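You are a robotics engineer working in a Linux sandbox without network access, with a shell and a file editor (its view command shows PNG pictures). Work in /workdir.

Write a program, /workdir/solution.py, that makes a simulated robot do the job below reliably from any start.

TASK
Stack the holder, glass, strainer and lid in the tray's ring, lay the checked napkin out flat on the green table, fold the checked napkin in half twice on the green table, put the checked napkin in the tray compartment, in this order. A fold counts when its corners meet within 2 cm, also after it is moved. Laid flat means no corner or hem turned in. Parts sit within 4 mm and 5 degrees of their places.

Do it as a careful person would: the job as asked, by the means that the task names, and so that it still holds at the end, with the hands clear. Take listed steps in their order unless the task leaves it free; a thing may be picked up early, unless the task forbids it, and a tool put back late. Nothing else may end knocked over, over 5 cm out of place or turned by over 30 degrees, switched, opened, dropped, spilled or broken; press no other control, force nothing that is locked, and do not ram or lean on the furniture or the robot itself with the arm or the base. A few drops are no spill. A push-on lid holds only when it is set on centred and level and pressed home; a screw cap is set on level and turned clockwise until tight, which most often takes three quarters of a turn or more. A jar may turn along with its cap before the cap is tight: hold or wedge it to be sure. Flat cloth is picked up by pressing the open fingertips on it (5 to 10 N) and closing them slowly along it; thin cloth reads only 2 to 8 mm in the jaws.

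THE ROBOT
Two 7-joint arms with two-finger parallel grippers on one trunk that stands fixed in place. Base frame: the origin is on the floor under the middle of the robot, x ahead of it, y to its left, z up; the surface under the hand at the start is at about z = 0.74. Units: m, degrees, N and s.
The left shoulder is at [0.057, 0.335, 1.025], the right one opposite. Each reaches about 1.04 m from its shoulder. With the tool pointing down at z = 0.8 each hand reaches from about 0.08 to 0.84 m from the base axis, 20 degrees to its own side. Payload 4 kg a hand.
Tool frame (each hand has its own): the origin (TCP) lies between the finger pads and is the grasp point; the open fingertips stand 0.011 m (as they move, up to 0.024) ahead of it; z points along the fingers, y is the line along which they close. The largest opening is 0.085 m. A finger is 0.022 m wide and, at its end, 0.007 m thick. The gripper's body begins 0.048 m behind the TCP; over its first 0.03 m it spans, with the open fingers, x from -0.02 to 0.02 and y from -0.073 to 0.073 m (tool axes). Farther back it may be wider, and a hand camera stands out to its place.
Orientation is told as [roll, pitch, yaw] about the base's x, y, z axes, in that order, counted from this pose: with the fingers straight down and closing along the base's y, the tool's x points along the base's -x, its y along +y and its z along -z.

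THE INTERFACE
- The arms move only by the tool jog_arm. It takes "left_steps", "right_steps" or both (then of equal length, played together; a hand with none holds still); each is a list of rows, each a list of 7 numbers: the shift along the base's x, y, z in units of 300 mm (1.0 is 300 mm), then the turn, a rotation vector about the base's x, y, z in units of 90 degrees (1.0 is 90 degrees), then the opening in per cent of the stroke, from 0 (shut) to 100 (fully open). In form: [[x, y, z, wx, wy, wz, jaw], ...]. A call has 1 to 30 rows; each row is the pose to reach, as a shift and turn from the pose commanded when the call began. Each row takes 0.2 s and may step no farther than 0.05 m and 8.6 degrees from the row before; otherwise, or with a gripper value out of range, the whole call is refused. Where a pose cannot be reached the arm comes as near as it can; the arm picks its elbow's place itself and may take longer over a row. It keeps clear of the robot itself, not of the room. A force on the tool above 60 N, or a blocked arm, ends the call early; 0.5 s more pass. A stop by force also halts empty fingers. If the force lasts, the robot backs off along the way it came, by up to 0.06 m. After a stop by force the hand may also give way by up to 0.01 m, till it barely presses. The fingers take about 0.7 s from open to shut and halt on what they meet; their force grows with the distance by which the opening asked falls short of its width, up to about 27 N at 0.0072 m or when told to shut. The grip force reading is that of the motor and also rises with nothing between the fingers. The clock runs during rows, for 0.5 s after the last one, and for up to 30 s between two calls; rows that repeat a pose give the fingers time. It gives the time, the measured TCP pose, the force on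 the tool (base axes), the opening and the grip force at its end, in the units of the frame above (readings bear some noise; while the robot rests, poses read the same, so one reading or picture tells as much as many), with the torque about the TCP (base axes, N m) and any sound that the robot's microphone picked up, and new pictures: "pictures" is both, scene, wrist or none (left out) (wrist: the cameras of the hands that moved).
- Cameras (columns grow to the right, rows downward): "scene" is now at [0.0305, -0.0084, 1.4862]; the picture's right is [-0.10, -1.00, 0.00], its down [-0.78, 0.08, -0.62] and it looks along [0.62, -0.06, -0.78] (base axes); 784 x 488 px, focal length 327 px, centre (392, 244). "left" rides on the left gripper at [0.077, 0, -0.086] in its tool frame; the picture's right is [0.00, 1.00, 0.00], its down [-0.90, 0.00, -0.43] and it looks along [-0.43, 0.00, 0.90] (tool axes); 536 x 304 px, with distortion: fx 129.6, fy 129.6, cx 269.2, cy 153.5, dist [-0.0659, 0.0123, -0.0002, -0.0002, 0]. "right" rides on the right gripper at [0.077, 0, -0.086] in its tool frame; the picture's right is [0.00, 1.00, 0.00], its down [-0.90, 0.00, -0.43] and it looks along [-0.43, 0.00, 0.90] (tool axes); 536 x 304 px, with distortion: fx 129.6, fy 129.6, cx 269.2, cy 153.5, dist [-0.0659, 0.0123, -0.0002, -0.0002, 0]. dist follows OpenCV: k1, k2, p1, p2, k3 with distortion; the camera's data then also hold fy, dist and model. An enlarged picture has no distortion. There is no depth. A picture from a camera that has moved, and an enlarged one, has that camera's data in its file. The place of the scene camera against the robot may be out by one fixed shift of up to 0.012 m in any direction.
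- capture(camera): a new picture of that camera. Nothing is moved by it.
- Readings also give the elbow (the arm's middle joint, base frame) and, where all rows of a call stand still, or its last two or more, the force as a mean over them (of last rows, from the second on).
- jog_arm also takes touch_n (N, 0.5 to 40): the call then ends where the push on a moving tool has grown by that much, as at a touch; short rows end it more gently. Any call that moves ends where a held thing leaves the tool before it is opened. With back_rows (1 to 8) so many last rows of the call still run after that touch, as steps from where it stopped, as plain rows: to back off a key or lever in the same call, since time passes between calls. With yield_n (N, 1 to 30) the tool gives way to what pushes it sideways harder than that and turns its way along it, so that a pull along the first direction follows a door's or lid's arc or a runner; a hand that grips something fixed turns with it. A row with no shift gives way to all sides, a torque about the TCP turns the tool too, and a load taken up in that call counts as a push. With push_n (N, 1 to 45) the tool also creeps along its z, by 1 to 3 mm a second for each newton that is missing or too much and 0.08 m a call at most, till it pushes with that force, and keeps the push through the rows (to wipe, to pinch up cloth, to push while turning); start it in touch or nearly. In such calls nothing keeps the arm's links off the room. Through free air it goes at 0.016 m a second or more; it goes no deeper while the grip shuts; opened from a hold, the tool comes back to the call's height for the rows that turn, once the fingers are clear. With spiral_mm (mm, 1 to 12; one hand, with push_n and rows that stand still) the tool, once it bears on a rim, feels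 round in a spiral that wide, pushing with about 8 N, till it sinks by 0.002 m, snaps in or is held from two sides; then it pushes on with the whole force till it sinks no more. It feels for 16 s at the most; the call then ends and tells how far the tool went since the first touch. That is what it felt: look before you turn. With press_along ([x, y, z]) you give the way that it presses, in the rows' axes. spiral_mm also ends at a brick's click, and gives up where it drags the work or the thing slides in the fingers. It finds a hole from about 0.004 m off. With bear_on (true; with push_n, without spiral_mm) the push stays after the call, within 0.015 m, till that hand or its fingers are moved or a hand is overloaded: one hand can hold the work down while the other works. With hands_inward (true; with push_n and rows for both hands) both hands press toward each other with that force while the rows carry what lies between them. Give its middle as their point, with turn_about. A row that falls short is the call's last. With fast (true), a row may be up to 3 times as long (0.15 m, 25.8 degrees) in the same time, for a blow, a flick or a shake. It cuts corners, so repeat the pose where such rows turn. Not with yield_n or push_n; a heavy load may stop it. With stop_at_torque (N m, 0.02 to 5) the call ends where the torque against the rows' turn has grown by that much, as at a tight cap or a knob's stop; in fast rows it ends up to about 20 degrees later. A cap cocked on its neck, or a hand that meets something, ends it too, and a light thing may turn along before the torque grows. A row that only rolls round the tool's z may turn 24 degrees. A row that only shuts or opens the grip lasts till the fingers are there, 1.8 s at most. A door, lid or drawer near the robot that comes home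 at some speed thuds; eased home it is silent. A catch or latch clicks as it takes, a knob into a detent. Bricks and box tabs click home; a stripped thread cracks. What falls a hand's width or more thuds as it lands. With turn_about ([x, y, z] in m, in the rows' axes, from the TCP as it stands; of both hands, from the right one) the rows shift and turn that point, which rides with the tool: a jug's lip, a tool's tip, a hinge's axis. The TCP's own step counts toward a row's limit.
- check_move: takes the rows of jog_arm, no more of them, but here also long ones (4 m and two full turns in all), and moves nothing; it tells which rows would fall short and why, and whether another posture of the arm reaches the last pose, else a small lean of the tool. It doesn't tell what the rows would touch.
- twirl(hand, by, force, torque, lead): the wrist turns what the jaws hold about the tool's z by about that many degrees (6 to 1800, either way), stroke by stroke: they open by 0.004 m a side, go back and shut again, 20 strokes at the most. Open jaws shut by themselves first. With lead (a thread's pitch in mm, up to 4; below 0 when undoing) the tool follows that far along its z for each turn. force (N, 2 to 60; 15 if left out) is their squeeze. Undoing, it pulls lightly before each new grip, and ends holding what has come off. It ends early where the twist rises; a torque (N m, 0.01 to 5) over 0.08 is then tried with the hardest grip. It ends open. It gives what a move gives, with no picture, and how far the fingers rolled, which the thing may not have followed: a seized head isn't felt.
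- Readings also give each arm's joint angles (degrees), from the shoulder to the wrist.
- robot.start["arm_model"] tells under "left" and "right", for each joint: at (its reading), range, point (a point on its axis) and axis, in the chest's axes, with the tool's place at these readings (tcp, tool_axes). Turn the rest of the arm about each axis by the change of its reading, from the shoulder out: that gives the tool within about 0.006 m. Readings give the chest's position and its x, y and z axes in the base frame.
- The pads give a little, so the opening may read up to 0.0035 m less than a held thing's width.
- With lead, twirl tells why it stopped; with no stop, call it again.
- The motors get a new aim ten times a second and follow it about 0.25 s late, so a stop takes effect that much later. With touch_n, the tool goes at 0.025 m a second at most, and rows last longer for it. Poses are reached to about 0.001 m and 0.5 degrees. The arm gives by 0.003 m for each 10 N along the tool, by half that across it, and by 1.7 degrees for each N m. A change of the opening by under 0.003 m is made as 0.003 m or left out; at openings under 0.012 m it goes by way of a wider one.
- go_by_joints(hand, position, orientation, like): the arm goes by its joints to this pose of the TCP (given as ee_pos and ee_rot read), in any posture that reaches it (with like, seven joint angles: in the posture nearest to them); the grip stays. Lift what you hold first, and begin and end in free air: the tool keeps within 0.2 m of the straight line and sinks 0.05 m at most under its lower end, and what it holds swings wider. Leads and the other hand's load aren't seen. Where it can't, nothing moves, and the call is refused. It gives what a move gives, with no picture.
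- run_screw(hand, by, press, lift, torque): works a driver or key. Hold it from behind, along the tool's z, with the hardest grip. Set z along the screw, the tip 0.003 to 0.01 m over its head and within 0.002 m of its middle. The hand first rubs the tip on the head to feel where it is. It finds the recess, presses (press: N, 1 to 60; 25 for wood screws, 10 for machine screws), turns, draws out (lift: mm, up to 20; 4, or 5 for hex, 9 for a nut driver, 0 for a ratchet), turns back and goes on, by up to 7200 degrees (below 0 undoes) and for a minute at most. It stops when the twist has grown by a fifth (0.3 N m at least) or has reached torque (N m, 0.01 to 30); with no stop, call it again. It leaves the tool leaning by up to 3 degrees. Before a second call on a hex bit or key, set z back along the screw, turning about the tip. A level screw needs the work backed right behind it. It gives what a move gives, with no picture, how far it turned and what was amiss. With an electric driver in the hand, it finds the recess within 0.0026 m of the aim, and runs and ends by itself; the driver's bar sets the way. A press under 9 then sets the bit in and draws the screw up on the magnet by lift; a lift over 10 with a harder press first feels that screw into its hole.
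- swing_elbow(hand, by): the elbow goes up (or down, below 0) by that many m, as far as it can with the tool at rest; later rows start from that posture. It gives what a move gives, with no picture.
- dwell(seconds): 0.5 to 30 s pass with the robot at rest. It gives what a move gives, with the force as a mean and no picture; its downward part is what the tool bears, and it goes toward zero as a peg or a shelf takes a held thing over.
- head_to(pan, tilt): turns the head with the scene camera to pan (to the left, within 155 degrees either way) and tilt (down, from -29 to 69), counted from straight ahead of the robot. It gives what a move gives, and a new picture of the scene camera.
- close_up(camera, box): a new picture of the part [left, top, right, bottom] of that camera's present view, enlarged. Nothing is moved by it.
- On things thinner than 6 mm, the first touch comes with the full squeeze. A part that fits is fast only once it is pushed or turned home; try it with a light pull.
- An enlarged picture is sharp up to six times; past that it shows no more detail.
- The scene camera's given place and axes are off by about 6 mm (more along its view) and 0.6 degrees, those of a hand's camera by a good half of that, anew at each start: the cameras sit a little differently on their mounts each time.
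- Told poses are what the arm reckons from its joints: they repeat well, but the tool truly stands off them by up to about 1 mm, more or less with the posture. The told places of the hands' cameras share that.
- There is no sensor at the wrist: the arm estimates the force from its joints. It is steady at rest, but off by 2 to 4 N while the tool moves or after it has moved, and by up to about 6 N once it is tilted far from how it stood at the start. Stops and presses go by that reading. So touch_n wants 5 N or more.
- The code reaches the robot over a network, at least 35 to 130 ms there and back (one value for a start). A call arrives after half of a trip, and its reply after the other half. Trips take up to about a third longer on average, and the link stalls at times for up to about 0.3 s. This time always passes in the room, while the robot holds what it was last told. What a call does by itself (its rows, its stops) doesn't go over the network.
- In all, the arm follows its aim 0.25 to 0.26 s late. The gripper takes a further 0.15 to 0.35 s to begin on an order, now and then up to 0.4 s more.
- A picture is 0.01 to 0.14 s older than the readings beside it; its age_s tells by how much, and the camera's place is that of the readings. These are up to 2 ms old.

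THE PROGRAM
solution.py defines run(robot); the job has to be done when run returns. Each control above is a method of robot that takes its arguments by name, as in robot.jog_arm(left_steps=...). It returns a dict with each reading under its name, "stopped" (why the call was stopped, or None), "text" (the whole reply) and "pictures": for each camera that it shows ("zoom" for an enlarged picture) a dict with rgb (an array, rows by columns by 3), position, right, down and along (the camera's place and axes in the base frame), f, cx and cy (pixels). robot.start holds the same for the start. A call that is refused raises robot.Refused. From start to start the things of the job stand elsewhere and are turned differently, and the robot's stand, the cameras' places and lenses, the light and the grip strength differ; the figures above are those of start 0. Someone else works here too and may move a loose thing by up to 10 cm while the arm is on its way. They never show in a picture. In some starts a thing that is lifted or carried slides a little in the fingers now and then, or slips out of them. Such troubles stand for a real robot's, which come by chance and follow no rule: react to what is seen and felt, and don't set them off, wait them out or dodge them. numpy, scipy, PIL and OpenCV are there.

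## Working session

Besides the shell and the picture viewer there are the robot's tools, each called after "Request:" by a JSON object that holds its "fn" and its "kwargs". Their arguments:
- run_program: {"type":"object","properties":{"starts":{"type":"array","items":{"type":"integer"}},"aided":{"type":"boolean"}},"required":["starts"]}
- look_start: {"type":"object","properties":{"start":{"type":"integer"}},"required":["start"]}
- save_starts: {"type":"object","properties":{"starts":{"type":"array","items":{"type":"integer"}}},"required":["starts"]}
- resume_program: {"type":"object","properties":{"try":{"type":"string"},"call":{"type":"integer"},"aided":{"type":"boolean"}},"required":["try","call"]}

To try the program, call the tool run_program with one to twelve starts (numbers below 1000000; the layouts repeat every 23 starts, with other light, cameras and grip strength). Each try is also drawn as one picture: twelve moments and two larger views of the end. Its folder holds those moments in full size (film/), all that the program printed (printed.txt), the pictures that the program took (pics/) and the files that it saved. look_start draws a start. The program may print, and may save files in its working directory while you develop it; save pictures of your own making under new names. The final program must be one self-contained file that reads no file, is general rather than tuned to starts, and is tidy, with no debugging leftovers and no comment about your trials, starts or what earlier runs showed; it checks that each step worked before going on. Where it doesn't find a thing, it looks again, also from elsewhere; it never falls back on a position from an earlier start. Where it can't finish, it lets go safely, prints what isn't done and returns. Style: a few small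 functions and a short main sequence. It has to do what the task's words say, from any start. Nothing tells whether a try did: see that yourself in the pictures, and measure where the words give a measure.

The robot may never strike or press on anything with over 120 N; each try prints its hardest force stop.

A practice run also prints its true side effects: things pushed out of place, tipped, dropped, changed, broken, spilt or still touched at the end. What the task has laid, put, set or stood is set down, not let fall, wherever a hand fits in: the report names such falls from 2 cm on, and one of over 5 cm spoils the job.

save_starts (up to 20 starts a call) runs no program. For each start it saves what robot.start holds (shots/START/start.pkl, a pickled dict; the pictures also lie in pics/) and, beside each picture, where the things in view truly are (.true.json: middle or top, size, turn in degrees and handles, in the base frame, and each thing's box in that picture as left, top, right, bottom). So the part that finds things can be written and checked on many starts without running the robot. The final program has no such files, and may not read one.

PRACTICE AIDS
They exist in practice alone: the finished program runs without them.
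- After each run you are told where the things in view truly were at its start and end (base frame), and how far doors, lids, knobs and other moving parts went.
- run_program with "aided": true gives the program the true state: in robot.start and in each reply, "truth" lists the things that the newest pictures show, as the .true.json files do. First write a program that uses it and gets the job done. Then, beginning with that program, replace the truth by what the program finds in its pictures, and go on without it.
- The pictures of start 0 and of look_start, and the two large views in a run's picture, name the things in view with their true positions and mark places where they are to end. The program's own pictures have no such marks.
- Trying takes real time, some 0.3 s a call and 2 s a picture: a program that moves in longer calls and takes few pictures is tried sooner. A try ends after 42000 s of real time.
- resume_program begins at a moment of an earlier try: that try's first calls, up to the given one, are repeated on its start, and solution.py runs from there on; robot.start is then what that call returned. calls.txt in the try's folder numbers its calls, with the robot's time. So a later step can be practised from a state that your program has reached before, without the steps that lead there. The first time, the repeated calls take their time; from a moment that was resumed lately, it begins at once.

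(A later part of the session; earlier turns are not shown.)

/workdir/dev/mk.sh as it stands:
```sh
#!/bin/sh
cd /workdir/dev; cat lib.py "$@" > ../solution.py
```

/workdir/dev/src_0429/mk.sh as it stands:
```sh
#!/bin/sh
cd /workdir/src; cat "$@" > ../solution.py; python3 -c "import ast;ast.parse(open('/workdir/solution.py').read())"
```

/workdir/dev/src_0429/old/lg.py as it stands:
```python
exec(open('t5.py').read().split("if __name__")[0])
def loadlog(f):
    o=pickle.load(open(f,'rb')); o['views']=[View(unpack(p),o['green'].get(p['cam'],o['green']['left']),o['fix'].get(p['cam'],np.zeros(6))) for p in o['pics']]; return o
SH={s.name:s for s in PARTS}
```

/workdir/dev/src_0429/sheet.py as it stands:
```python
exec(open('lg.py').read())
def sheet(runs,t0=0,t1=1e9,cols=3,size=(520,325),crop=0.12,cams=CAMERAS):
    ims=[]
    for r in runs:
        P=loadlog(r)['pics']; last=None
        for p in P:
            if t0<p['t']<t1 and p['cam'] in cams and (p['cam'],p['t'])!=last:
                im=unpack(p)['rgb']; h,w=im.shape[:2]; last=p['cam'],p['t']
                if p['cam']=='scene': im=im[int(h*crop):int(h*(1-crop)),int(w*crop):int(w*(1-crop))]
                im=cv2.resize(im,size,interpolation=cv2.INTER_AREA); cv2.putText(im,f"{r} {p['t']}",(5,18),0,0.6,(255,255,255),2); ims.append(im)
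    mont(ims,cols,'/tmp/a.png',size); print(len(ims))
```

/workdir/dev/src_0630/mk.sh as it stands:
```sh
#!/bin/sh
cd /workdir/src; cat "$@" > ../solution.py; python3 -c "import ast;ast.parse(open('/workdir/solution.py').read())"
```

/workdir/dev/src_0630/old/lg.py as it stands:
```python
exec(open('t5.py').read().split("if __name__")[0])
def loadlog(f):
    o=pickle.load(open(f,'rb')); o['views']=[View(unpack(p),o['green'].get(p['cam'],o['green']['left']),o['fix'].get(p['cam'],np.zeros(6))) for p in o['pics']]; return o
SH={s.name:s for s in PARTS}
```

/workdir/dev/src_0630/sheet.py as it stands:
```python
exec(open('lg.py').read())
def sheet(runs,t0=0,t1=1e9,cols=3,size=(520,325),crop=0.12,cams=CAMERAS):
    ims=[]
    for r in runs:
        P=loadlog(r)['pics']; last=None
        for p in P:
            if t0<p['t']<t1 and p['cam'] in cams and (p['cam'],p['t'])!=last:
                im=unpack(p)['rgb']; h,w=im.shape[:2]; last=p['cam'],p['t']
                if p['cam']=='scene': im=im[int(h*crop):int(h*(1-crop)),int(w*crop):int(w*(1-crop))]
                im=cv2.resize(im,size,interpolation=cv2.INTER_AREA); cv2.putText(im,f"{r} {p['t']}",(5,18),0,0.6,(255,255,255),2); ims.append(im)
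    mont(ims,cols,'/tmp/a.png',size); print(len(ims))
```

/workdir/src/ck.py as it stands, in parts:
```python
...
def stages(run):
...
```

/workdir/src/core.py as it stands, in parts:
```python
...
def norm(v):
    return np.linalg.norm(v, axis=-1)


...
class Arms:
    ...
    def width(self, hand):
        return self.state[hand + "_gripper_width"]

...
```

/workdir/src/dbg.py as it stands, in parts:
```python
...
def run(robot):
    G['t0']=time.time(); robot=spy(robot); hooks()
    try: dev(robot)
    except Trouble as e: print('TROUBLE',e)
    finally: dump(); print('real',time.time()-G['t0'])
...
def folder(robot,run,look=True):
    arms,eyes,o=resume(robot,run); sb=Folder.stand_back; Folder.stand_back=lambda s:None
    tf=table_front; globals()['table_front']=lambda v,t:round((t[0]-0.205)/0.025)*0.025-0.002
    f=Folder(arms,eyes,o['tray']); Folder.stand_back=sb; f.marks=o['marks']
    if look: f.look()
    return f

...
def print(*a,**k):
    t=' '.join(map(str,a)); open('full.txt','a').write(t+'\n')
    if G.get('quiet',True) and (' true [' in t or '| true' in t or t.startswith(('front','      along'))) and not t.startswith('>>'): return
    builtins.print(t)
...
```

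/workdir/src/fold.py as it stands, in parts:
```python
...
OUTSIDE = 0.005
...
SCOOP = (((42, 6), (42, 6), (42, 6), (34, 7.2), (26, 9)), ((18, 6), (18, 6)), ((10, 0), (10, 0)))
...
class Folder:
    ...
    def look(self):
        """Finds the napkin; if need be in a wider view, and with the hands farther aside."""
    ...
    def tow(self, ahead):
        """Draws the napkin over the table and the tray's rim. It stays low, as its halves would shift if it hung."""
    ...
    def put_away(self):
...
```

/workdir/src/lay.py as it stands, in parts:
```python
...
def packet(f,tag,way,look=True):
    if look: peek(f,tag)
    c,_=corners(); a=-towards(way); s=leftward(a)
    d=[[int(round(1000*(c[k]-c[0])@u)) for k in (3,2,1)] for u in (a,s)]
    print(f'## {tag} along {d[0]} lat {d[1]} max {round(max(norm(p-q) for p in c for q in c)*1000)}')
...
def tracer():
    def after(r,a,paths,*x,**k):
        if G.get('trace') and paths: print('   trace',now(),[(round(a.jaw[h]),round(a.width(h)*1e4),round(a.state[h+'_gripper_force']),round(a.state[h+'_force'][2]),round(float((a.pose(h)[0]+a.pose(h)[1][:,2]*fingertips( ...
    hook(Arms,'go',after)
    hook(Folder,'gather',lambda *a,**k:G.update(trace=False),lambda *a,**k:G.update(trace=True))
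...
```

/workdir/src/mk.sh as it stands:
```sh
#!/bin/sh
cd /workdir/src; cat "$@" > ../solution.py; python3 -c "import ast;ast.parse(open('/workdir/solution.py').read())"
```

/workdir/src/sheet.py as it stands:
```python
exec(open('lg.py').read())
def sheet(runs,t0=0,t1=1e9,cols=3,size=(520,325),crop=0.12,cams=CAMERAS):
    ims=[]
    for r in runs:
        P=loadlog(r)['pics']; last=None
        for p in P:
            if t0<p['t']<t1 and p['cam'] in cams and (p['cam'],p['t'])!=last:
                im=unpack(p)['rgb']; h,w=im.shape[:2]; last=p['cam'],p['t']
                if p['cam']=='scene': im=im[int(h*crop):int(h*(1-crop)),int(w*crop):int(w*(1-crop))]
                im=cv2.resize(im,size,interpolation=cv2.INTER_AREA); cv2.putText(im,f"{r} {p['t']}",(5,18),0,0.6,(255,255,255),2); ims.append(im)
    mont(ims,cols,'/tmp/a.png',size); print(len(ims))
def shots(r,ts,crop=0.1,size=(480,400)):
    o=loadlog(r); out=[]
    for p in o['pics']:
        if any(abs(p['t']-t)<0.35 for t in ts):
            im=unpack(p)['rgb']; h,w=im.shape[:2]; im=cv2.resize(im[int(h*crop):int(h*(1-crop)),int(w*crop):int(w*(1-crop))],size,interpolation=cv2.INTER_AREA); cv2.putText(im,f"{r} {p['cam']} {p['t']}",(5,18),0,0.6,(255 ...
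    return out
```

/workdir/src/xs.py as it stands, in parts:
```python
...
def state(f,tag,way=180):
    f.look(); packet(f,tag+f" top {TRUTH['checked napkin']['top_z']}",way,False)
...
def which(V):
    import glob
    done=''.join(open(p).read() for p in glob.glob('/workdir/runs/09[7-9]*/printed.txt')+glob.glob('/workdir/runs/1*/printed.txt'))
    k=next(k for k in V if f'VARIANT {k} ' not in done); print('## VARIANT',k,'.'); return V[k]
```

```bash
cd /workdir/src; cat sq.py; cat lg.py
```

```text
from sheet import *
import re
def scoops(pat):
  for d in sorted(glob.glob(f'/workdir/runs/{pat}*')):
    r=d.split('/')[-1]
    try: txt=open(d+'/full.txt').read(); o=loadlog(r)
    except Exception: continue
    m=re.search(r'([\d.]+) == fold_again done',txt); s=re.search(r'>> scooped: .*c1-c0 (\[.*?\]) c2-c0 (\[.*?\])',txt); f=re.search(r'>> fold_again: .*c1-c0 (\[.*?\]) c2-c0 (\[.*?\])',txt)
    if not(m and s): continue
    t=float(m[1]); k=[i for i,p in enumerate(o['pics']) if p['t']>t and p['cam']!='scene'][0]; v=o['views'][k]
    ks=[i for i,p in enumerate(o['pics']) if abs(p['t']-t)<0.06 and p['cam']=='scene'][-1]; n=spot_napkin(o['views'][ks])
    if n is None: continue
    ahead=max(-leftward(unit(np.roll(n.corners,-1,0)-n.corners)),key=lambda u:u@towards(180)); e=n.span(n.centre,ahead)[1]; e=cloth_edge(v,e,-ahead)
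    if e is None: continue
    z=o['pics'][ks]['truth']['checked napkin']['top_z']
    ph=[]
    for dd in (0.022,0.05,0.09):
        p=e-dd*ahead+UP*(0.006 if dd<0.03 else 0.003)+0.025*leftward(ahead)
        w=way_to_mark(v if dd<0.06 else o['views'][ks],p,-ahead,-leftward(ahead),0); ph.append((dd+w)*1000)
    ph=[(x-ph[0]+14.5)%29.1-14.5+ph[0] for x in ph]
    tr=re.findall(r'trace [\d.]+ \[\((.*?)\), \((.*?)\)\]',txt[m.end():])[:4]; h=1 if o['pics'][k]['cam']=='right' else 0
    yield r,o['pics'][k]['cam'],o['marks'][1],round(z*1000-740),np.round(ph,1).tolist(),(np.array(eval(s[1]))-eval(f[1]))[:2].tolist(),(np.array(eval(s[2]))-eval(f[2]))[:2].tolist(),' | '.join(x[h].split(',',1)[1].replace(',','') for x in tr)
if __name__=='__main__':
    for p in sys.argv[1:]:
        for x in scoops(p): print(*x)
exec(''.join(open(f).read() for f in open('ALL').read().split()))
import sys,time,glob; from dd import *
np.set_printoptions(precision=4,suppress=True,linewidth=150)
def loadlog(f):
    if not f.endswith('.pkl'): f=glob.glob(f'/workdir/runs/{f}*/log.pkl')[0]
    o=pickle.load(open(f,'rb')); g=lambda c:o['green']['left'] if o['green'].get(c) is None else o['green'][c]
    o['views']=[View(unpack(p),g(p['cam']),o['fix'].get(p['cam'],np.zeros(6))) for p in o['pics']]; return o
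SH={s.name:s for s in PARTS}
def rgb(v): return (v.image*[100,120,100]).clip(0,255).astype(np.uint8).copy()
def draw(v,sh,foot,ax,n=400,half=0.06):
    c=foot+ax*sh.height/2; u=v.project(c); s=half*v.f/norm(c-v.position); k=n/(2*s)
    M=np.array([[k,0,n/2-k*u[0]],[0,k,n/2-k*u[1]]]); im=(cv2.warpAffine(v.image,M,(n,n),flags=cv2.INTER_CUBIC)*[100,120,100]).clip(0,255).astype(np.uint8).copy()
    d=v.position-foot; e=unit(d-(d@ax)*ax); P=sh.marks@np.array([e,np.cross(ax,e),ax,foot])
    e=np.degrees(np.arctan2(d@ax-sh.height/2,norm(d-(d@ax)*ax))); W=sh.weights(norm(c-v.position))[int((e+92)/4)]
    for u,w in zip(v.project(P)*k+M[:,2],W):
        if w>0.0003 and np.isfinite(u).all() and abs(u).max()<1e4: cv2.circle(im,tuple(map(int,u.round())),1,(255,0,255),-1)
    return im
```

```bash
cd /workdir/src; python3 sq.py 094 095 096 102 114 2>&1 | sed 's/_start/:/; s/ right / /' | tr -d , | cut -c1-150
```

```text
094:301 left -0.19 20 [35.5 33.6 34.0] [-23 5] [-4 3]  226 2 6 7.0 |  137 1 6 5.4 |  82 0 3 5.0 |  31 22 1 5.2
094:302 left -0.19 19 [35.3 35.6 41.7] [2 1] [2 -1]  225 2 9 6.8 |  132 0 7 5.2 |  27 33 2 8.0
094:306 left -0.19 16 [34.4 33.8 34.9] [0 1] [-1 0]  218 2 8 6.7 |  156 0 7 5.4 |  66 6 5 5.2 |  62 5 2 4.9
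094:307 left -0.19 22 [34.0 32.9 32.4] [2 1] [1 0]  220 2 8 5.9 |  156 1 6 5.0 |  84 4 5 4.6 |  84 4 2 4.8
094:311 left -0.19 24 [34.3 33.4 33.0] [2 2] [0 1]  232 2 8 6.8 |  137 2 6 5.4 |  87 4 6 5.2 |  84 2 4 5.2
094:312 left -0.19 24 [7.7 5.6 5.3] [1 1] [0 0]  220 2 7 6.9 |  156 1 3 5.7 |  60 5 6 5.9 |  60 5 4 6.1
094:313 left -0.19 24 [34.6 32.3 33.2] [-20 0] [0 1]  232 2 8 7.4 |  131 1 6 6.0 |  36 14 6 5.9 |  32 30 2 5.6
094:314 left -0.19 30 [8.2 8.8 15.6] [-2 1] [-1 2]  229 1 5 6.2 |  157 0 2 4.9 |  65 4 8 5.0 |  23 40 4 5.4
094:315 left -0.19 19 [34.7 33.6 33.7] [-14 6] [0 3]  229 2 5 6.7 |  152 1 4 5.4 |  112 11 6 6.0 |  35 13 3 6.5
094:317 left -0.19 15 [34.0 33.4 33.1] [-2 3] [0 0]  227 2 6 7.5 |  132 1 5 6.4 |  76 5 5 6.2 |  76 4 2 6.0
095:324 -0.19 53 [18.0 8.0 10.5] [-1 6] [-1 -1]  229 2 7 2.5 |  136 3 6 1.3 |  119 16 7 2.2 |  81 35 5 3.8
095:325 -0.19 16 [36.1 34.1 34.3] [-1 0] [-1 0]  236 3 11 2.6 |  144 3 6 1.2 |  96 11 11 3.0 |  72 18 9 4.9
095:329 -0.19 16 [34.7 34.6 34.4] [1 1] [1 1]  228 3 9 2.4 |  129 0 5 1.3 |  79 7 8 1.9 |  73 4 4 1.9
095:330 -0.19 16 [34.6 34.2 38.6] [0 1] [0 -1]  227 3 9 2.7 |  160 2 4 1.6 |  85 1 4 2.2 |  32 22 0 2.6
095:331 -0.19 15 [35.2 34.3 36.9] [-3 1] [0 0]  224 2 8 2.6 |  116 0 3 1.0 |  80 4 8 1.7 |  32 29 5 1.6
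095:334 -0.19 17 [34.4 33.9 36.0] [0 2] [0 1]  228 2 11 2.5 |  152 2 5 1.5 |  63 8 9 1.8 |  53 4 5 1.7
095:336 -0.19 14 [34.3 34.3 29.6] [-27 -10] [-18 -8]  224 3 12 2.8 |  140 4 7 2.0 |  99 5 8 2.6 |  23 23 4 3.4
095:337 -0.19 19 [35.8 33.4 34.3] [-2 2] [1 1]  227 3 8 2.5 |  150 1 3 1.2 |  56 5 9 1.4 |  56 5 4 1.5
095:338 -0.19 21 [34.5 33.4 37.4] [-2 2] [-1 0]  227 2 11 2.5 |  148 0 3 1.2 |  73 5 10 1.7 |  28 32 5 1.7
096:346 -0.19 14 [35.0 34.7 31.1] [1 2] [1 0]  232 2 11 2.9 |  136 1 7 1.6 |  87 0 9 2.1 |  32 18 3 2.3
096:347 -0.19 15 [34.9 34.0 34.0] [-1 1] [0 1]  230 2 10 3.1 |  152 1 5 2.3 |  59 4 8 2.3 |  27 29 4 2.5
096:348 -0.19 17 [35.5 34.6 32.0] [-1 1] [0 0]  231 3 10 2.6 |  151 3 6 1.3 |  121 11 8 2.4 |  80 27 7 4.1
096:352 -0.19 16 [34.7 33.5 33.1] [-2 3] [1 0]  236 2 10 2.3 |  139 2 5 1.0 |  77 5 9 1.4 |  71 3 5 1.9
096:353 -0.19 16 [34.4 34.1 34.6] [0 0] [0 0]  224 2 9 2.6 |  155 0 5 1.5 |  60 4 10 1.6 |  28 45 8 1.6
096:354 -0.19 17 [34.8 34.6 38.8] [-2 3] [-1 1]  224 3 10 2.6 |  156 0 4 1.7 |  54 2 8 1.8 |  27 45 3 2.1
096:357 -0.19 14 [34.4 34.1 31.2] [-21 -8] [1 0]  229 3 10 2.8 |  132 2 5 1.6 |  92 5 9 2.9 |  27 18 8 5.8
096:360 -0.19 16 [34.6 34.2 36.0] [1 0] [1 0]  224 2 6 2.6 |  128 0 4 1.1 |  83 4 8 1.8 |  32 26 3 1.9
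096:361 -0.19 18 [34.8 33.8 34.0] [-1 2] [-1 1]  238 2 10 2.6 |  155 0 6 1.4 |  63 3 7 1.4 |  33 27 2 1.5
096:363 -0.19 16 [34.2 33.9 32.5] [2 2] [1 1]  227 2 8 2.1 |  137 2 4 0.5 |  101 4 7 1.3 |  31 30 3 1.1
102:368 -0.19 15 [34.5 34.1 33.1] [0 1] [0 1]  225 2 8 2.7 |  151 1 4 1.3 |  88 0 4 1.9 |  27 42 0 2.9
102:372 -0.19 31 [34.3 33.7 32.8] [-5 6] [0 2]  223 2 10 2.8 |  161 1 4 1.7 |  67 4 7 3.0 |  29 37 4 3.2
102:373 -0.19 16 [35.0 34.5 35.3] [-1 3] [0 2]  224 2 10 2.6 |  157 0 5 1.5 |  92 1 4 2.3 |  28 45 1 3.9
102:374 -0.19 27 [34.9 32.9 34.8] [-7 -3] [-1 0]  235 4 11 3.0 |  157 0 5 1.9 |  76 0 0 2.4 |  20 20 -2 3.1
102:378 -0.19 15 [34.4 34.4 37.7] [-1 2] [1 1]  228 2 9 2.4 |  140 1 2 1.4 |  80 0 10 1.3 |  32 25 4 1.3
102:379 -0.19 18 [34.7 34.1 36.5] [-2 2] [-1 1]  237 2 10 2.7 |  156 0 4 1.4 |  48 5 3 1.8 |  48 4 -1 3.5
102:384 -0.19 17 [34.3 33.6 35.0] [-1 2] [-1 2]  232 1 8 3.4 |  155 1 5 2.0 |  92 0 4 2.7 |  32 25 0 4.0
102:385 -0.19 16 [34.7 33.8 34.1] [-3 4] [-1 2]  228 3 10 2.8 |  156 1 4 1.7 |  76 0 2 2.4 |  27 31 -1 3.6
102:387 -0.19 26 [35.1 33.3 33.9] [-2 6] [-2 3]  228 3 12 3.8 |  140 4 5 3.2 |  96 7 10 4.9 |  24 42 14 10.1
102:388 -0.19 16 [35.2 34.3 31.7] [0 2] [0 0]  236 3 10 3.1 |  87 0 -1 3.0 |  29 30 -2 5.3
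102:389 -0.19 17 [34.0 33.8 34.5] [-4 4] [1 2]  237 3 11 2.8 |  160 2 8 1.6 |  88 2 6 2.0 |  29 29 4 2.0
102:390 -0.19 15 [34.5 33.9 38.0] [-15 0] [1 2]  241 4 12 1.8 |  160 2 4 0.8 |  116 13 12 2.5 |  32 6 10 4.4
114:403 -0.19 19 [34.6 33.8 29.8] [-1 2] [0 1]  224 2 9 2.8 |  127 0 6 1.7 |  88 4 7 1.9 |  88 3 4 2.0
114:404 -0.19 19 [33.6 33.1 33.4] [0 2] [1 0]  228 3 9 2.6 |  156 2 6 1.3 |  60 4 4 1.8 |  53 3 1 2.2
114:405 -0.19 29 [34.8 31.7 29.7] [-4 1] [-3 0]  228 3 8 2.4 |  149 0 4 1.3 |  103 5 9 2.6 |  53 35 9 5.9
114:406 -0.19 16 [34.9 34.4 31.8] [-2 1] [0 0]  229 2 10 2.5 |  161 1 6 1.6 |  64 2 8 1.7 |  29 40 4 1.8
114:407 -0.19 19 [34.4 33.6 37.2] [-3 3] [-3 3]  224 2 10 2.1 |  151 0 5 1.0 |  84 0 5 1.4 |  28 38 2 2.5
114:408 -0.19 16 [34.1 33.7 34.5] [-10 5] [0 3]  223 2 10 2.5 |  137 4 5 2.2 |  88 7 11 3.7 |  85 6 6 4.0
114:409 -0.19 19 [34.3 34.0 36.4] [-2 2] [0 0]  231 2 8 2.6 |  155 1 5 1.5 |  76 0 4 2.0 |  36 15 0 2.0
114:410 -0.19 15 [34.2 33.8 32.2] [-1 0] [0 0]  225 2 7 2.5 |  156 0 3 1.4 |  75 0 7 1.9 |  27 29 2 1.9
114:411 -0.19 16 [34.9 35.0 36.2] [-17 8] [0 7]  227 3 8 2.3 |  164 3 4 1.4 |  115 10 9 2.9 |  28 20 7 4.4
114:412 -0.19 16 [34.8 34.3 39.5] [-17 9] [2 6]  228 2 12 2.5 |  139 3 5 1.6 |  23 24 2 6.3
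114:413 -0.19 17 [34.1 33.5 35.3] [0 1] [1 0]  231 3 12 2.6 |  152 0 5 1.2 |  84 1 2 2.0 |  33 19 -1 3.1
114:414 -0.19 15 [34.9 34.5 38.4] [-2 1] [-1 1]  227 2 10 2.7 |  152 0 1 1.6 |  80 0 9 1.8 |  35 16 4 1.8
```

```bash
cd /workdir/src; for r in 114_start408 114_start411 114_start412; do t=$(grep 'fold_again done' ../runs/$r/full.txt | cut -d' ' -f1); echo $r $t $(grep " $t s" ../runs/$r/calls.txt | head -1); done
cat > xr.py <<'EOF'
def S(j):
    return (((j,6),)*3+tuple((k,r) for k,r in ((50,5.2),(42,6),(34,7.2),(26,9)) if k<j),((18,6),(18,6)),((10,0),(10,0)))
def W(j,r):
    s=S(j); return ((((j,r),)*3+s[0][3:]),)+s[1:]
V={'in19':(19.8,S(42)),'in30':(30,W(50,5.2)),'in35':(35,W(58,4.6)),'in16':(16,S(42))}
BEDS=['114_start408','114_start411','114_start412']
def bed(robot):
    import re; t=robot.dwell(seconds=0.5)['time_s']
    return min(BEDS,key=lambda r:abs(float(re.search(r'([\d.]+) == fold_again done',open(f'/workdir/runs/{r}/full.txt').read())[1])+0.6-t))
def aim(inside,stages):
    j,r=stages[0][0]; globals().update(SCOOP=stages,OUTSIDE=(j*0.425+7*min(1,np.sin(np.radians(r))/0.1)-inside)/1000)
def dev(robot):
    G['loud']=1; run=bed(robot); aim(*which({f'{run[-3:]}{k}':x for k,x in V.items()}))
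    f=folder(robot,run,False); f.arms.jaw.update(left=30,right=30); f.look(); tracer(); packet(f,'before',180,False); tow=f.tow
    def t2(a): packet(f,f"scooped {f.arms.width('right')} {f.arms.state['right_gripper_force']}",180,False); tow(a)
    f.tow=t2
    try: f.put_away()
    finally: packet(f,f"final top {TRUTH['checked napkin']['top_z']}",88,False)
EOF
./mk.sh $(cat ALL) dbg.py lay.py xs.py xr.py
```

```text
114_start408 117.0 81 117.0 s jog_arm
114_start411 130.4 82 130.4 s jog_arm
114_start412 121.8 82 121.8 s jog_arm
```

```bash
cd /workdir/src; sed -i "s/^V={'in19'.*/V={'in30':(30,W(50,5.2)),'in35':(35,W(58,4.6)),'in16':(16,S(42)),'in19':(19.8,S(42))}/" xr.py; ./mk.sh $(cat ALL) dbg.py lay.py xs.py xr.py
```

```text
(no output)
```

Request:
{"fn": "resume_program", "kwargs": {"try": "114_start411", "call": 82, "aided": true}}

```text
start 411: the program ran to its end; ended at 168 s after 28 calls; force stops 0; side effects: none; picture: runs/115_start411/film.png
truly, at the start (base frame, m): glass holder middle [0.746, 0.269, 0.781], turned 45.0 degrees; tea glass middle [0.634, 0.253, 0.795], turned 74.0 degrees; tea strainer middle [0.542, 0.247, 0.783], turned -105.0 degrees; strainer lid middle [0.423, 0.301, 0.766], turned 179.0 degrees; checked napkin middle [0.615, -0.303, 0.752], its own corners [[0.511, -0.217, 0.741], [0.433, -0.381, 0.741], [0.727, -0.383, 0.741], [0.795, -0.218, 0.741]], 57% lying open; green table top [0.715, -0.04, 0.74], turned -90.0 degrees; tray compartment top [0.528, 0.045, 0.746], turned -90.0 degrees; narrow board middle [0.582, 0.274, 0.746], turned -91.0 degrees; tea tray middle [0.58, 0.045, 0.75], turned -90.0 degrees
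truly, at the end (base frame, m): glass holder middle [0.746, 0.269, 0.781], turned 45.0 degrees; tea glass middle [0.634, 0.253, 0.795], turned 74.0 degrees; tea strainer middle [0.542, 0.247, 0.783], turned -105.0 degrees; strainer lid middle [0.423, 0.301, 0.766], turned 179.0 degrees; checked napkin middle [0.521, 0.06, 0.749], its own corners [[0.447, -0.02, 0.748], [0.442, -0.002, 0.754], [0.449, -0.016, 0.75], [0.444, -0.02, 0.748]], 26% lying open; green table top [0.715, -0.04, 0.74], turned -90.0 degrees; tray compartment top [0.528, 0.045, 0.746], turned -90.0 degrees; narrow board middle [0.582, 0.274, 0.746], turned -91.0 degrees
## VARIANT 411in30 .
## before along [-1, -3, 1] lat [-5, -3, -4] max 6
## scooped 0.0032 19.2 along [-1, -4, -11] lat [-5, -2, -5] max 13
## final top 0.772 along [0, -4, -18] lat [-3, 2, -6] max 20
```

Request:
{"fn": "resume_program", "kwargs": {"try": "114_start411", "call": 82, "aided": true}}

```text
start 411: the program ran to its end; ended at 170 s after 28 calls; force stops 0; side effects: none; picture: runs/116_start411/film.png
truly, at the start (base frame, m): glass holder middle [0.746, 0.269, 0.781], turned 45.0 degrees; tea glass middle [0.634, 0.253, 0.795], turned 74.0 degrees; tea strainer middle [0.542, 0.247, 0.783], turned -105.0 degrees; strainer lid middle [0.423, 0.301, 0.766], turned 179.0 degrees; checked napkin middle [0.615, -0.303, 0.752], its own corners [[0.511, -0.217, 0.741], [0.433, -0.381, 0.741], [0.727, -0.383, 0.741], [0.795, -0.218, 0.741]], 57% lying open; green table top [0.715, -0.04, 0.74], turned -90.0 degrees; tray compartment top [0.528, 0.045, 0.746], turned -90.0 degrees; narrow board middle [0.582, 0.274, 0.746], turned -91.0 degrees; tea tray middle [0.58, 0.045, 0.75], turned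 -90.0 degrees
truly, at the end (base frame, m): glass holder middle [0.746, 0.269, 0.781], turned 45.0 degrees; tea glass middle [0.634, 0.253, 0.795], turned 74.0 degrees; tea strainer middle [0.542, 0.247, 0.783], turned -105.0 degrees; strainer lid middle [0.423, 0.301, 0.766], turned 179.0 degrees; checked napkin middle [0.52, 0.059, 0.749], its own corners [[0.444, -0.022, 0.748], [0.442, 0.0, 0.751], [0.449, -0.018, 0.75], [0.44, -0.019, 0.748]], 26% lying open; green table top [0.715, -0.04, 0.74], turned -90.0 degrees; tray compartment top [0.528, 0.045, 0.746], turned -90.0 degrees; narrow board middle [0.582, 0.274, 0.746], turned -91.0 degrees
## VARIANT 411in35 .
## before along [-1, -3, 1] lat [-5, -3, -4] max 6
## scooped 0.0024 20.2 along [0, -3, -13] lat [-5, -1, -6] max 15
## final top 0.771 along [-3, -4, -22] lat [-4, 5, -3] max 22
```

Request:
{"fn": "resume_program", "kwargs": {"try": "114_start411", "call": 82, "aided": true}}

```text
start 411: the program ran to its end; ended at 237 s after 78 calls; force stops 0; side effects: none; picture: runs/117_start411/film.png
truly, at the start (base frame, m): glass holder middle [0.746, 0.269, 0.781], turned 45.0 degrees; tea glass middle [0.634, 0.253, 0.795], turned 74.0 degrees; tea strainer middle [0.542, 0.247, 0.783], turned -105.0 degrees; strainer lid middle [0.423, 0.301, 0.766], turned 179.0 degrees; checked napkin middle [0.615, -0.303, 0.752], its own corners [[0.511, -0.217, 0.741], [0.433, -0.381, 0.741], [0.727, -0.383, 0.741], [0.795, -0.218, 0.741]], 57% lying open; green table top [0.715, -0.04, 0.74], turned -90.0 degrees; tray compartment top [0.528, 0.045, 0.746], turned -90.0 degrees; narrow board middle [0.582, 0.274, 0.746], turned -91.0 degrees; tea tray middle [0.58, 0.045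, 0.75], turned -90.0 degrees
truly, at the end (base frame, m): glass holder middle [0.746, 0.269, 0.781], turned 45.0 degrees; tea glass middle [0.634, 0.253, 0.795], turned 74.0 degrees; tea strainer middle [0.542, 0.247, 0.783], turned -105.0 degrees; strainer lid middle [0.423, 0.301, 0.766], turned 179.0 degrees; checked napkin middle [0.635, -0.254, 0.743], its own corners [[0.707, -0.336, 0.742], [0.697, -0.333, 0.745], [0.703, -0.333, 0.744], [0.706, -0.34, 0.742]], 27% lying open; green table top [0.715, -0.04, 0.74], turned -90.0 degrees; tray compartment top [0.528, 0.045, 0.746], turned -90.0 degrees; narrow board middle [0.582, 0.274, 0.746], turned -91.0 degrees
## VARIANT 411in16 .
## before along [-1, -3, 1] lat [-5, -3, -4] max 6
## scooped 0.0088 15.9 along [-1, -5, -13] lat [-4, 2, 4] max 15
## final top 0.756 along [4, -3, -3] lat [-1, -4, -10] max 12
TROUBLE the fingers do not get hold of the folded napkin
```

Request:
{"fn": "resume_program", "kwargs": {"try": "114_start412", "call": 82, "aided": true}}

```text
start 412: the program ran to its end; ended at 160 s after 28 calls; force stops 0; side effects: none; picture: runs/118_start412/film.png
truly, at the start (base frame, m): glass holder middle [0.717, 0.296, 0.781], turned 180.0 degrees; tea glass middle [0.615, 0.328, 0.795], turned -17.0 degrees; tea strainer middle [0.525, 0.292, 0.783], turned -93.0 degrees; strainer lid middle [0.406, 0.297, 0.763], turned 80.0 degrees; checked napkin middle [0.604, -0.194, 0.752], its own corners [[0.537, -0.077, 0.741], [0.407, -0.205, 0.741], [0.682, -0.305, 0.741], [0.802, -0.176, 0.741]], 57% lying open; green table top [0.715, 0.01, 0.74], turned -90.0 degrees; tray compartment top [0.528, 0.095, 0.746], turned -90.0 degrees; narrow board middle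 [0.58, 0.289, 0.746], turned -93.0 degrees; tea tray middle [0.58, 0.095, 0.75], turned -90.0 degrees
truly, at the end (base frame, m): glass holder middle [0.717, 0.296, 0.781], turned 180.0 degrees; tea glass middle [0.615, 0.328, 0.795], turned -17.0 degrees; tea strainer middle [0.525, 0.292, 0.783], turned -93.0 degrees; strainer lid middle [0.406, 0.297, 0.763], turned 80.0 degrees; checked napkin middle [0.527, 0.11, 0.749], its own corners [[0.46, 0.027, 0.747], [0.458, 0.037, 0.751], [0.462, 0.028, 0.749], [0.454, 0.025, 0.747]], 26% lying open; green table top [0.715, 0.01, 0.74], turned -90.0 degrees; tray compartment top [0.528, 0.095, 0.746], turned -90.0 degrees; narrow board middle [0.58, 0.289, 0.746], turned -93.0 degrees
## VARIANT 412in30 .
## before along [2, -1, 3] lat [-8, -5, -9] max 10
## scooped 0.0033 24.0 along [4, 1, -6] lat [-6, -2, -3] max 12
## final top 0.763 along [2, -1, -10] lat [-6, 2, -2] max 13
```

Request:
{"fn": "resume_program", "kwargs": {"try": "114_start412", "call": 82, "aided": true}}

```text
start 412: the program ran to its end; ended at 160 s after 28 calls; force stops 0; side effects: none; picture: runs/119_start412/film.png
truly, at the start (base frame, m): glass holder middle [0.717, 0.296, 0.781], turned 180.0 degrees; tea glass middle [0.615, 0.328, 0.795], turned -17.0 degrees; tea strainer middle [0.525, 0.292, 0.783], turned -93.0 degrees; strainer lid middle [0.406, 0.297, 0.763], turned 80.0 degrees; checked napkin middle [0.604, -0.194, 0.752], its own corners [[0.537, -0.077, 0.741], [0.407, -0.205, 0.741], [0.682, -0.305, 0.741], [0.802, -0.176, 0.741]], 57% lying open; green table top [0.715, 0.01, 0.74], turned -90.0 degrees; tray compartment top [0.528, 0.095, 0.746], turned -90.0 degrees; narrow board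 middle [0.58, 0.289, 0.746], turned -93.0 degrees; tea tray middle [0.58, 0.095, 0.75], turned -90.0 degrees
truly, at the end (base frame, m): glass holder middle [0.717, 0.296, 0.781], turned 180.0 degrees; tea glass middle [0.615, 0.328, 0.795], turned -17.0 degrees; tea strainer middle [0.525, 0.292, 0.783], turned -93.0 degrees; strainer lid middle [0.406, 0.297, 0.763], turned 80.0 degrees; checked napkin middle [0.524, 0.109, 0.749], its own corners [[0.456, 0.029, 0.747], [0.452, 0.038, 0.751], [0.455, 0.029, 0.75], [0.45, 0.027, 0.747]], 26% lying open; green table top [0.715, 0.01, 0.74], turned -90.0 degrees; tray compartment top [0.528, 0.095, 0.746], turned -90.0 degrees; narrow board middle [0.58, 0.289, 0.746], turned -93.0 degrees
## VARIANT 412in35 .
## before along [2, -1, 3] lat [-8, -5, -9] max 10
## scooped 0.0109 39.4 along [3, 0, 0] lat [-6, -4, -6] max 8
## final top 0.766 along [2, 0, -9] lat [-6, -1, -4] max 12
```

Request:
{"fn": "resume_program", "kwargs": {"try": "114_start412", "call": 82, "aided": true}}

```text
start 412: the program ran to its end; ended at 160 s after 28 calls; force stops 0; side effects: none; picture: runs/120_start412/film.png
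truly, at the start (base frame, m): glass holder middle [0.717, 0.296, 0.781], turned 180.0 degrees; tea glass middle [0.615, 0.328, 0.795], turned -17.0 degrees; tea strainer middle [0.525, 0.292, 0.783], turned -93.0 degrees; strainer lid middle [0.406, 0.297, 0.763], turned 80.0 degrees; checked napkin middle [0.604, -0.194, 0.752], its own corners [[0.537, -0.077, 0.741], [0.407, -0.205, 0.741], [0.682, -0.305, 0.741], [0.802, -0.176, 0.741]], 57% lying open; green table top [0.715, 0.01, 0.74], turned -90.0 degrees; tray compartment top [0.528, 0.095, 0.746], turned -90.0 degrees; narrow board middle [0.58, 0.289, 0.746], turned -93.0 degrees; tea tray middle [0.58, 0.095, 0.75], turned -90.0 degrees
truly, at the end (base frame, m): glass holder middle [0.717, 0.296, 0.781], turned 180.0 degrees; tea glass middle [0.615, 0.328, 0.795], turned -17.0 degrees; tea strainer middle [0.525, 0.292, 0.783], turned -93.0 degrees; strainer lid middle [0.406, 0.297, 0.763], turned 80.0 degrees; checked napkin middle [0.521, 0.094, 0.749], its own corners [[0.447, 0.019, 0.747], [0.445, 0.019, 0.75], [0.449, 0.02, 0.749], [0.442, 0.018, 0.747]], 26% lying open; green table top [0.715, 0.01, 0.74], turned -90.0 degrees; tray compartment top [0.528, 0.095, 0.746], turned -90.0 degrees; narrow board middle [0.58, 0.289, 0.746], turned -93.0 degrees
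## VARIANT 412in16 .
## before along [2, -1, 3] lat [-8, -5, -9] max 10
## scooped 0.0026 39.0 along [3, 0, 2] lat [-7, -3, -7] max 8
## final top 0.763 along [1, -1, 0] lat [-5, 2, -2] max 8
```

```bash
cd /workdir; for r in 088_start209 091_start278 091_start289 094_start300 094_start308 095_start323 096_start359; do echo "== $r"; sed -n '/fold_once done/,$p' runs/$r/full.txt | grep -E 'TROUBLE|Stopped|STOP|  ! |>> (hang|fold)|pinch |grips' | cut -c1-130 | tail -6; done
```

```text
== 088_start209
>> fold_once: c3-c0 [4, -3, 0] c2-c1 [15, -3, -2] c1-c0 [309, 8, 2] c2-c0 [324, 5, 0] max 324
104.6 pinch True [(0.0029, 11.5, 5.8), (0.0019, 16.3, 3.1)] drift [2.1, 0.4]
>> hang: c3-c0 [-48, 102, -39] c2-c1 [1, 75, -38] c1-c0 [5, -4, -1] c2-c0 [6, 71, -39] max 124
      grips [(0.0029, 11.5), (0.0019, 17.2)]
TROUBLE the second fold has not come out even
== 091_start278
103.7 pinch True [(0.0068, 5.1, 5.0), (0.0024, 5.5, 4.9)] drift [-0.7, 1.1]
>> hang: c3-c0 [-20, 86, -38] c2-c1 [11, 61, -30] c1-c0 [15, 5, -8] c2-c0 [26, 66, -38] max 96
      grips [(0.0024, 20.9), (0.0024, 4.8)]
121.8   ! right hand out of reach, approached as far as the arm can: row 2 (row 2: joint 4 at its end (1 is at the shoulder); shor
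125.5   ! right hand out of reach, approached as far as the arm can: row 1 (row 1: joint 4 at its end (1 is at the shoulder); shor
TROUBLE the second fold has not come out even
== 091_start289
>> fold_once: c3-c0 [0, -5, -1] c2-c1 [4, 1, -2] c1-c0 [313, -13, 2] c2-c0 [317, -12, 0] max 317
106.9 pinch True [(0.0047, 3.1, 4.8), (0.0035, 6.2, 4.7)] drift [1.0, 0.1]
108.3   STOP stopped in row 3 (left hand): the held thing left the tool; the commanded pose is now the measured one
108.3   ! stopped in row 3 (left hand): the held thing left the tool; the commanded pose is now the measured one
TROUBLE what the hand held has slipped out
== 094_start300
>> fold_once: c3-c0 [0, -2, 0] c2-c1 [1, 1, 0] c1-c0 [317, -6, 1] c2-c0 [318, -5, 1] max 318
111.3 pinch True [(0.0033, 4.2, 6.5), (0.0015, 24.6, 3.7)] drift [1.8, 0.3]
>> hang: c3-c0 [3, -1, -3] c2-c1 [1, 3, -2] c1-c0 [10, 7, 0] c2-c0 [11, 10, -2] max 15
      grips [(0.0019, 24.7), (0.0015, 24.2)]
TROUBLE the napkin is not to be seen
== 094_start308
>> fold_once: c3-c0 [-1, -8, -1] c2-c1 [1, 0, -2] c1-c0 [313, -5, 1] c2-c0 [314, -5, -1] max 315
103.3 pinch True [(0.0029, 26.9, 5.1), (0.0052, 4.0, 4.1)] drift [1.7, 1.2]
104.8   STOP stopped in row 4 (right hand): the held thing left the tool; the commanded pose is now the measured one
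104.8   ! stopped in row 4 (right hand): the held thing left the tool; the commanded pose is now the measured one
TROUBLE the fingers do not get hold of the napkin
== 095_start323
116.5   STOP stopped in row 3 (right hand): the held thing left the tool; the commanded pose is now the measured one
116.5   ! stopped in row 3 (right hand): the held thing left the tool; the commanded pose is now the measured one
142.3 pinch True [(0.0027, 3.9, 8.8), (0.0073, 7.9, 4.7)] drift [2.2, 0.3]
>> hang: c3-c0 [2, 7, 0] c2-c1 [2, 2, -4] c1-c0 [34, 57, 42] c2-c0 [36, 59, 38] max 79
      grips [(0.0025, 3.0), (0.0025, 22.4)]
TROUBLE the second fold has not come out even
== 096_start359
>> fold_once: c3-c0 [-4, -3, -1] c2-c1 [1, 0, -4] c1-c0 [313, -2, 3] c2-c0 [314, -2, -1] max 318
110.7 pinch False [(0.0252, 0.1, 0.8), (0.0256, 0.1, 0.1)] drift [0.1, -0.9]
161.8 pinch False [(0.0256, 0.0, -0.8), (0.0256, 0.1, 0.3)] drift [-0.4, -0.1]
210.2 pinch True [(0.0036, 6.7, 3.8), (0.0024, 27.2, 3.9)] drift [0.7, -0.1]
TROUBLE the fingers do not get hold of the napkin
```

```bash
cd /workdir/src; python3 - <<'EOF'
import glob,re,numpy as np
rows={1:[],2:[],3:[]}
for d in sorted(glob.glob('/workdir/runs/*/full.txt')):
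    n=d.split('/')[3]
    if int(n[:3])<88: continue
    t=open(d).read()
    for k,(tag,mul) in enumerate((('fold_once',2),('fold_again',4),('put_away',4)),1):
        if tag+' done' not in t: continue
        a=t.split(tag+' done')[0]
        m=re.findall(r'look true (\[\[.*?\]\]).*\n +seen (\[\[.*?\]\])? share ([\d.]+)',a)
        if not m or not m[-1][1]: continue
        c=np.array(eval(m[-1][0])); s=np.array(eval(m[-1][1])); sh=float(m[-1][2])*mul
        gap=max(np.linalg.norm(c[0]-c[3]),np.linalg.norm(c[1]-c[2])) if k==1 else max(np.linalg.norm(p-q) for p in c for q in c)
        sides=np.linalg.norm(s-np.roll(s,1,0),axis=1)
        rows[k].append((round(gap*1000),round(sh,2),round((np.sort(sides)[1] if k==1 else sides.max())*1000)))
for k,r in rows.items():
    r=np.array(r); print('stage',k,len(r))
    for lo,hi in ((0,10),(10,15),(15,20),(20,26),(26,40),(40,999)):
        q=r[(r[:,0]>lo)&(r[:,0]<=hi)]
        if len(q): print('  gap',lo,hi,'n',len(q),'share',q[:,1].min(),np.median(q[:,1]),q[:,1].max(),'side',q[:,2].min(),np.median(q[:,2]),q[:,2].max())
EOF
```

```text
stage 1 106
  gap 0 10 n 101 share 0.99 1.01 1.03 side 153.0 159.0 161.0
  gap 10 15 n 5 share 1.0 1.01 1.02 side 151.0 158.0 160.0
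stage 2 99
  gap 0 10 n 34 share 1.0 1.01 1.03 side 159.0 164.0 176.0
  gap 10 15 n 34 share 0.96 1.0150000000000001 1.04 side 153.0 164.0 174.0
  gap 15 20 n 15 share 1.0 1.02 1.04 side 156.0 165.0 177.0
  gap 20 26 n 9 share 0.99 1.04 1.06 side 157.0 167.0 178.0
  gap 26 40 n 2 share 0.96 0.995 1.03 side 158.0 161.5 165.0
  gap 40 999 n 5 share 0.96 0.97 1.0 side 159.0 165.0 165.0
stage 3 60
  gap 0 10 n 18 share 1.02 1.0350000000000001 1.08 side 160.0 163.0 168.0
  gap 10 15 n 22 share 1.03 1.05 1.08 side 167.0 171.0 176.0
  gap 15 20 n 12 share 1.03 1.06 1.12 side 166.0 171.5 181.0
  gap 20 26 n 2 share 1.04 1.0750000000000002 1.11 side 163.0 166.0 169.0
  gap 26 40 n 5 share 0.98 1.04 1.08 side 154.0 166.0 182.0
  gap 40 999 n 1 share 1.08 1.08 1.08 side 170.0 170.0 170.0
```

```bash
cd /workdir/src; ./mk.sh $(cat ALL); awk 'length>125 {print FILENAME":"FNR": "length": "$0}' $(cat ALL); grep -n '#' $(cat ALL) | grep -v -- '-----' | cut -c1-170; python3 - <<'EOF'
import ast,re,collections
s=open('/workdir/solution.py').read(); t=ast.parse(s)
names=[n.name for n in ast.walk(t) if isinstance(n,(ast.FunctionDef,ast.ClassDef))]
names+=[x.id for n in t.body if isinstance(n,ast.Assign) for tg in n.targets for x in ast.walk(tg) if isinstance(x,ast.Name)]
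names+=[a.asname or a.name for n in t.body if isinstance(n,(ast.Import,ast.ImportFrom)) for a in n.names]
print('unused',[n for n in names if len(re.findall(r'\b'+n+r'\b',s))<2])
print(sorted(((n.end_lineno-n.lineno+1,n.name) for n in ast.walk(t) if isinstance(n,ast.FunctionDef)),reverse=True)[:8])
EOF
```

```text
see.py:235: 130:     slack = np.array([0.05, 0.05, 10, 0, 0, 0, 0, 0, 0] if known is None else [0, 0, 0, 0.008, 0.008, 0.016, 0.008, 0.008, 0.008])
see.py:265: 129:         if norm(change[:2]) < 0.13 and abs(change[2]) < 35 and tray_support(tray + change, view) > tray_support(tray, view) + 30:
parts.py:49: 128:         steps = 4000 * (self.marks[:, None, :3] + rays[:, :, None] * np.arange(0.0005, 0.07, 0.0005, dtype=np.float32)[:, None])
parts.py:50: 130:         hidden = self.solid[np.int32(np.clip(steps[..., 2] + 20, 0, 399)), np.int32(np.minimum(norm(steps[..., :2]), 199))].any(2)
parts.py:58: 131: RING = Shape("ring", [(33.5, 0), (38, 0), (38, 6), (33.5, 6)], [(33.5, 6), (38, 6)], (36, 6), [(0.35, 0.8), (-0.6, -0.1), (-9, 9)])
parts.py:68: 133: STRAINER = Shape("strainer", [(0, 0), (19.5, 0), (20.9, 3), (24.2, 49.4), (31.8, 49.4), (31.8, 51.6), (29, 52), (29, 62), (25.8, 62),
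parts.py:70: 137:                  [(29, 61.8), (25.8, 61.8), (31.8, 51.4), (31.8, 49.5), (29, 52.5), (25.8, 53.2), (23.9, 52), (24.3, 49.4), (20.7, 23.5),
parts.py:183: 128:         score += (free * line_match(view, field, points)).mean(1) - 0.6 * np.maximum(0, line_match(view, field, beyond).mean(1))
parts.py:198: 129:         return 0.005 * (norm(moved @ np.linalg.pinv(shift)) ** 2 + norm(np.cross(part.axis, axes) @ np.linalg.pinv(swivel)) ** 2)
parts.py:234: 135:         return 10 * np.maximum(0, np.maximum(TABLE - low, low - highest) - 0.001) + 0.3 * np.minimum(norm(level(axes)), 0.07) + crowded
stack.py:121: 129:         takes = {pitch: cheapest((cost + 60 * abs(axes[2, 1]), axes) for cost, axes in self.grips(part, shape.waist, pitch, now))
stack.py:275: 135:                   [other.top[2] + 0.02 for other in self.others(shape)[:-len(self.stack)] if near_line(other.middle, part.foot, over)])
fold.py:135: 134:         square = np.array([[0, 0, 0], [0, -wide, 0], [deep, -wide, 0], [deep, 0, 0]]) + [self.front + 0.025, self.left - 0.038, CLOTH]
fold.py:198: 140:             paths[hand] = [(position + ahead * jaw / 200 * STROKE + 0.001 * k * UP, None, jaw) for k, jaw in enumerate((15, 30, 30, 30), 1)]
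fold.py:257: 126:             if self.take_across(self.napkin.span(left, unit(right - left)), mark, (0.006, 0.022), (14, 14), 42, HANDS, 0.003):
fold.py:300: 138:             pressing = edge is not None and self.press_on({"right": (edge + OUTSIDE * ahead, turn(leftward(ahead), roll) @ axes)}, jaw, 8)
fold.py:313: 130:             path.append(aloft("right", point, axes, TABLE + np.interp(point[1], places, [0.012, 0.04, 0.06, 0.06, 0.035, 0.018])))
core.py:186:            # Fingers that settle on bunched cloth are reported like a slip.
see.py:13:        # Where red is overexposed, it is at least as strong as on white cloth.
parts.py:8:# Where the fingers take a part: its width and height there, how far the tips go past that, and how far off they start.
parts.py:52:        # Seen edge-on, the far half of a circle only repeats the near one.
parts.py:148:            # Of poses much alike only the best goes on, so that a false match cannot crowd out the true one.
fold.py:10:# How far inside its crease and its hem the folded strip is pinched, try by try.
fold.py:12:# A pinch at the crease of the folded strip reads more than this when it has both layers.
fold.py:14:# How far outside a crease the middle between the fingers is set to scoop it.
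fold.py:16:# How hanging cloth is laid down: distance still to go, height, and share of the hands' roll.
fold.py:18:# How fingers shut on a crease: stages of (opening, roll that keeps the outer finger on the table).
fold.py:157:                    # A row without a shift would wait for the fingers.
unused []
[(28, 'refine'), (26, 'gather'), (25, 'place'), (25, 'fit_tray'), (24, 'fit_fingers'), (22, 'take_across'), (21, 'spot'), (19, 'go')]
```

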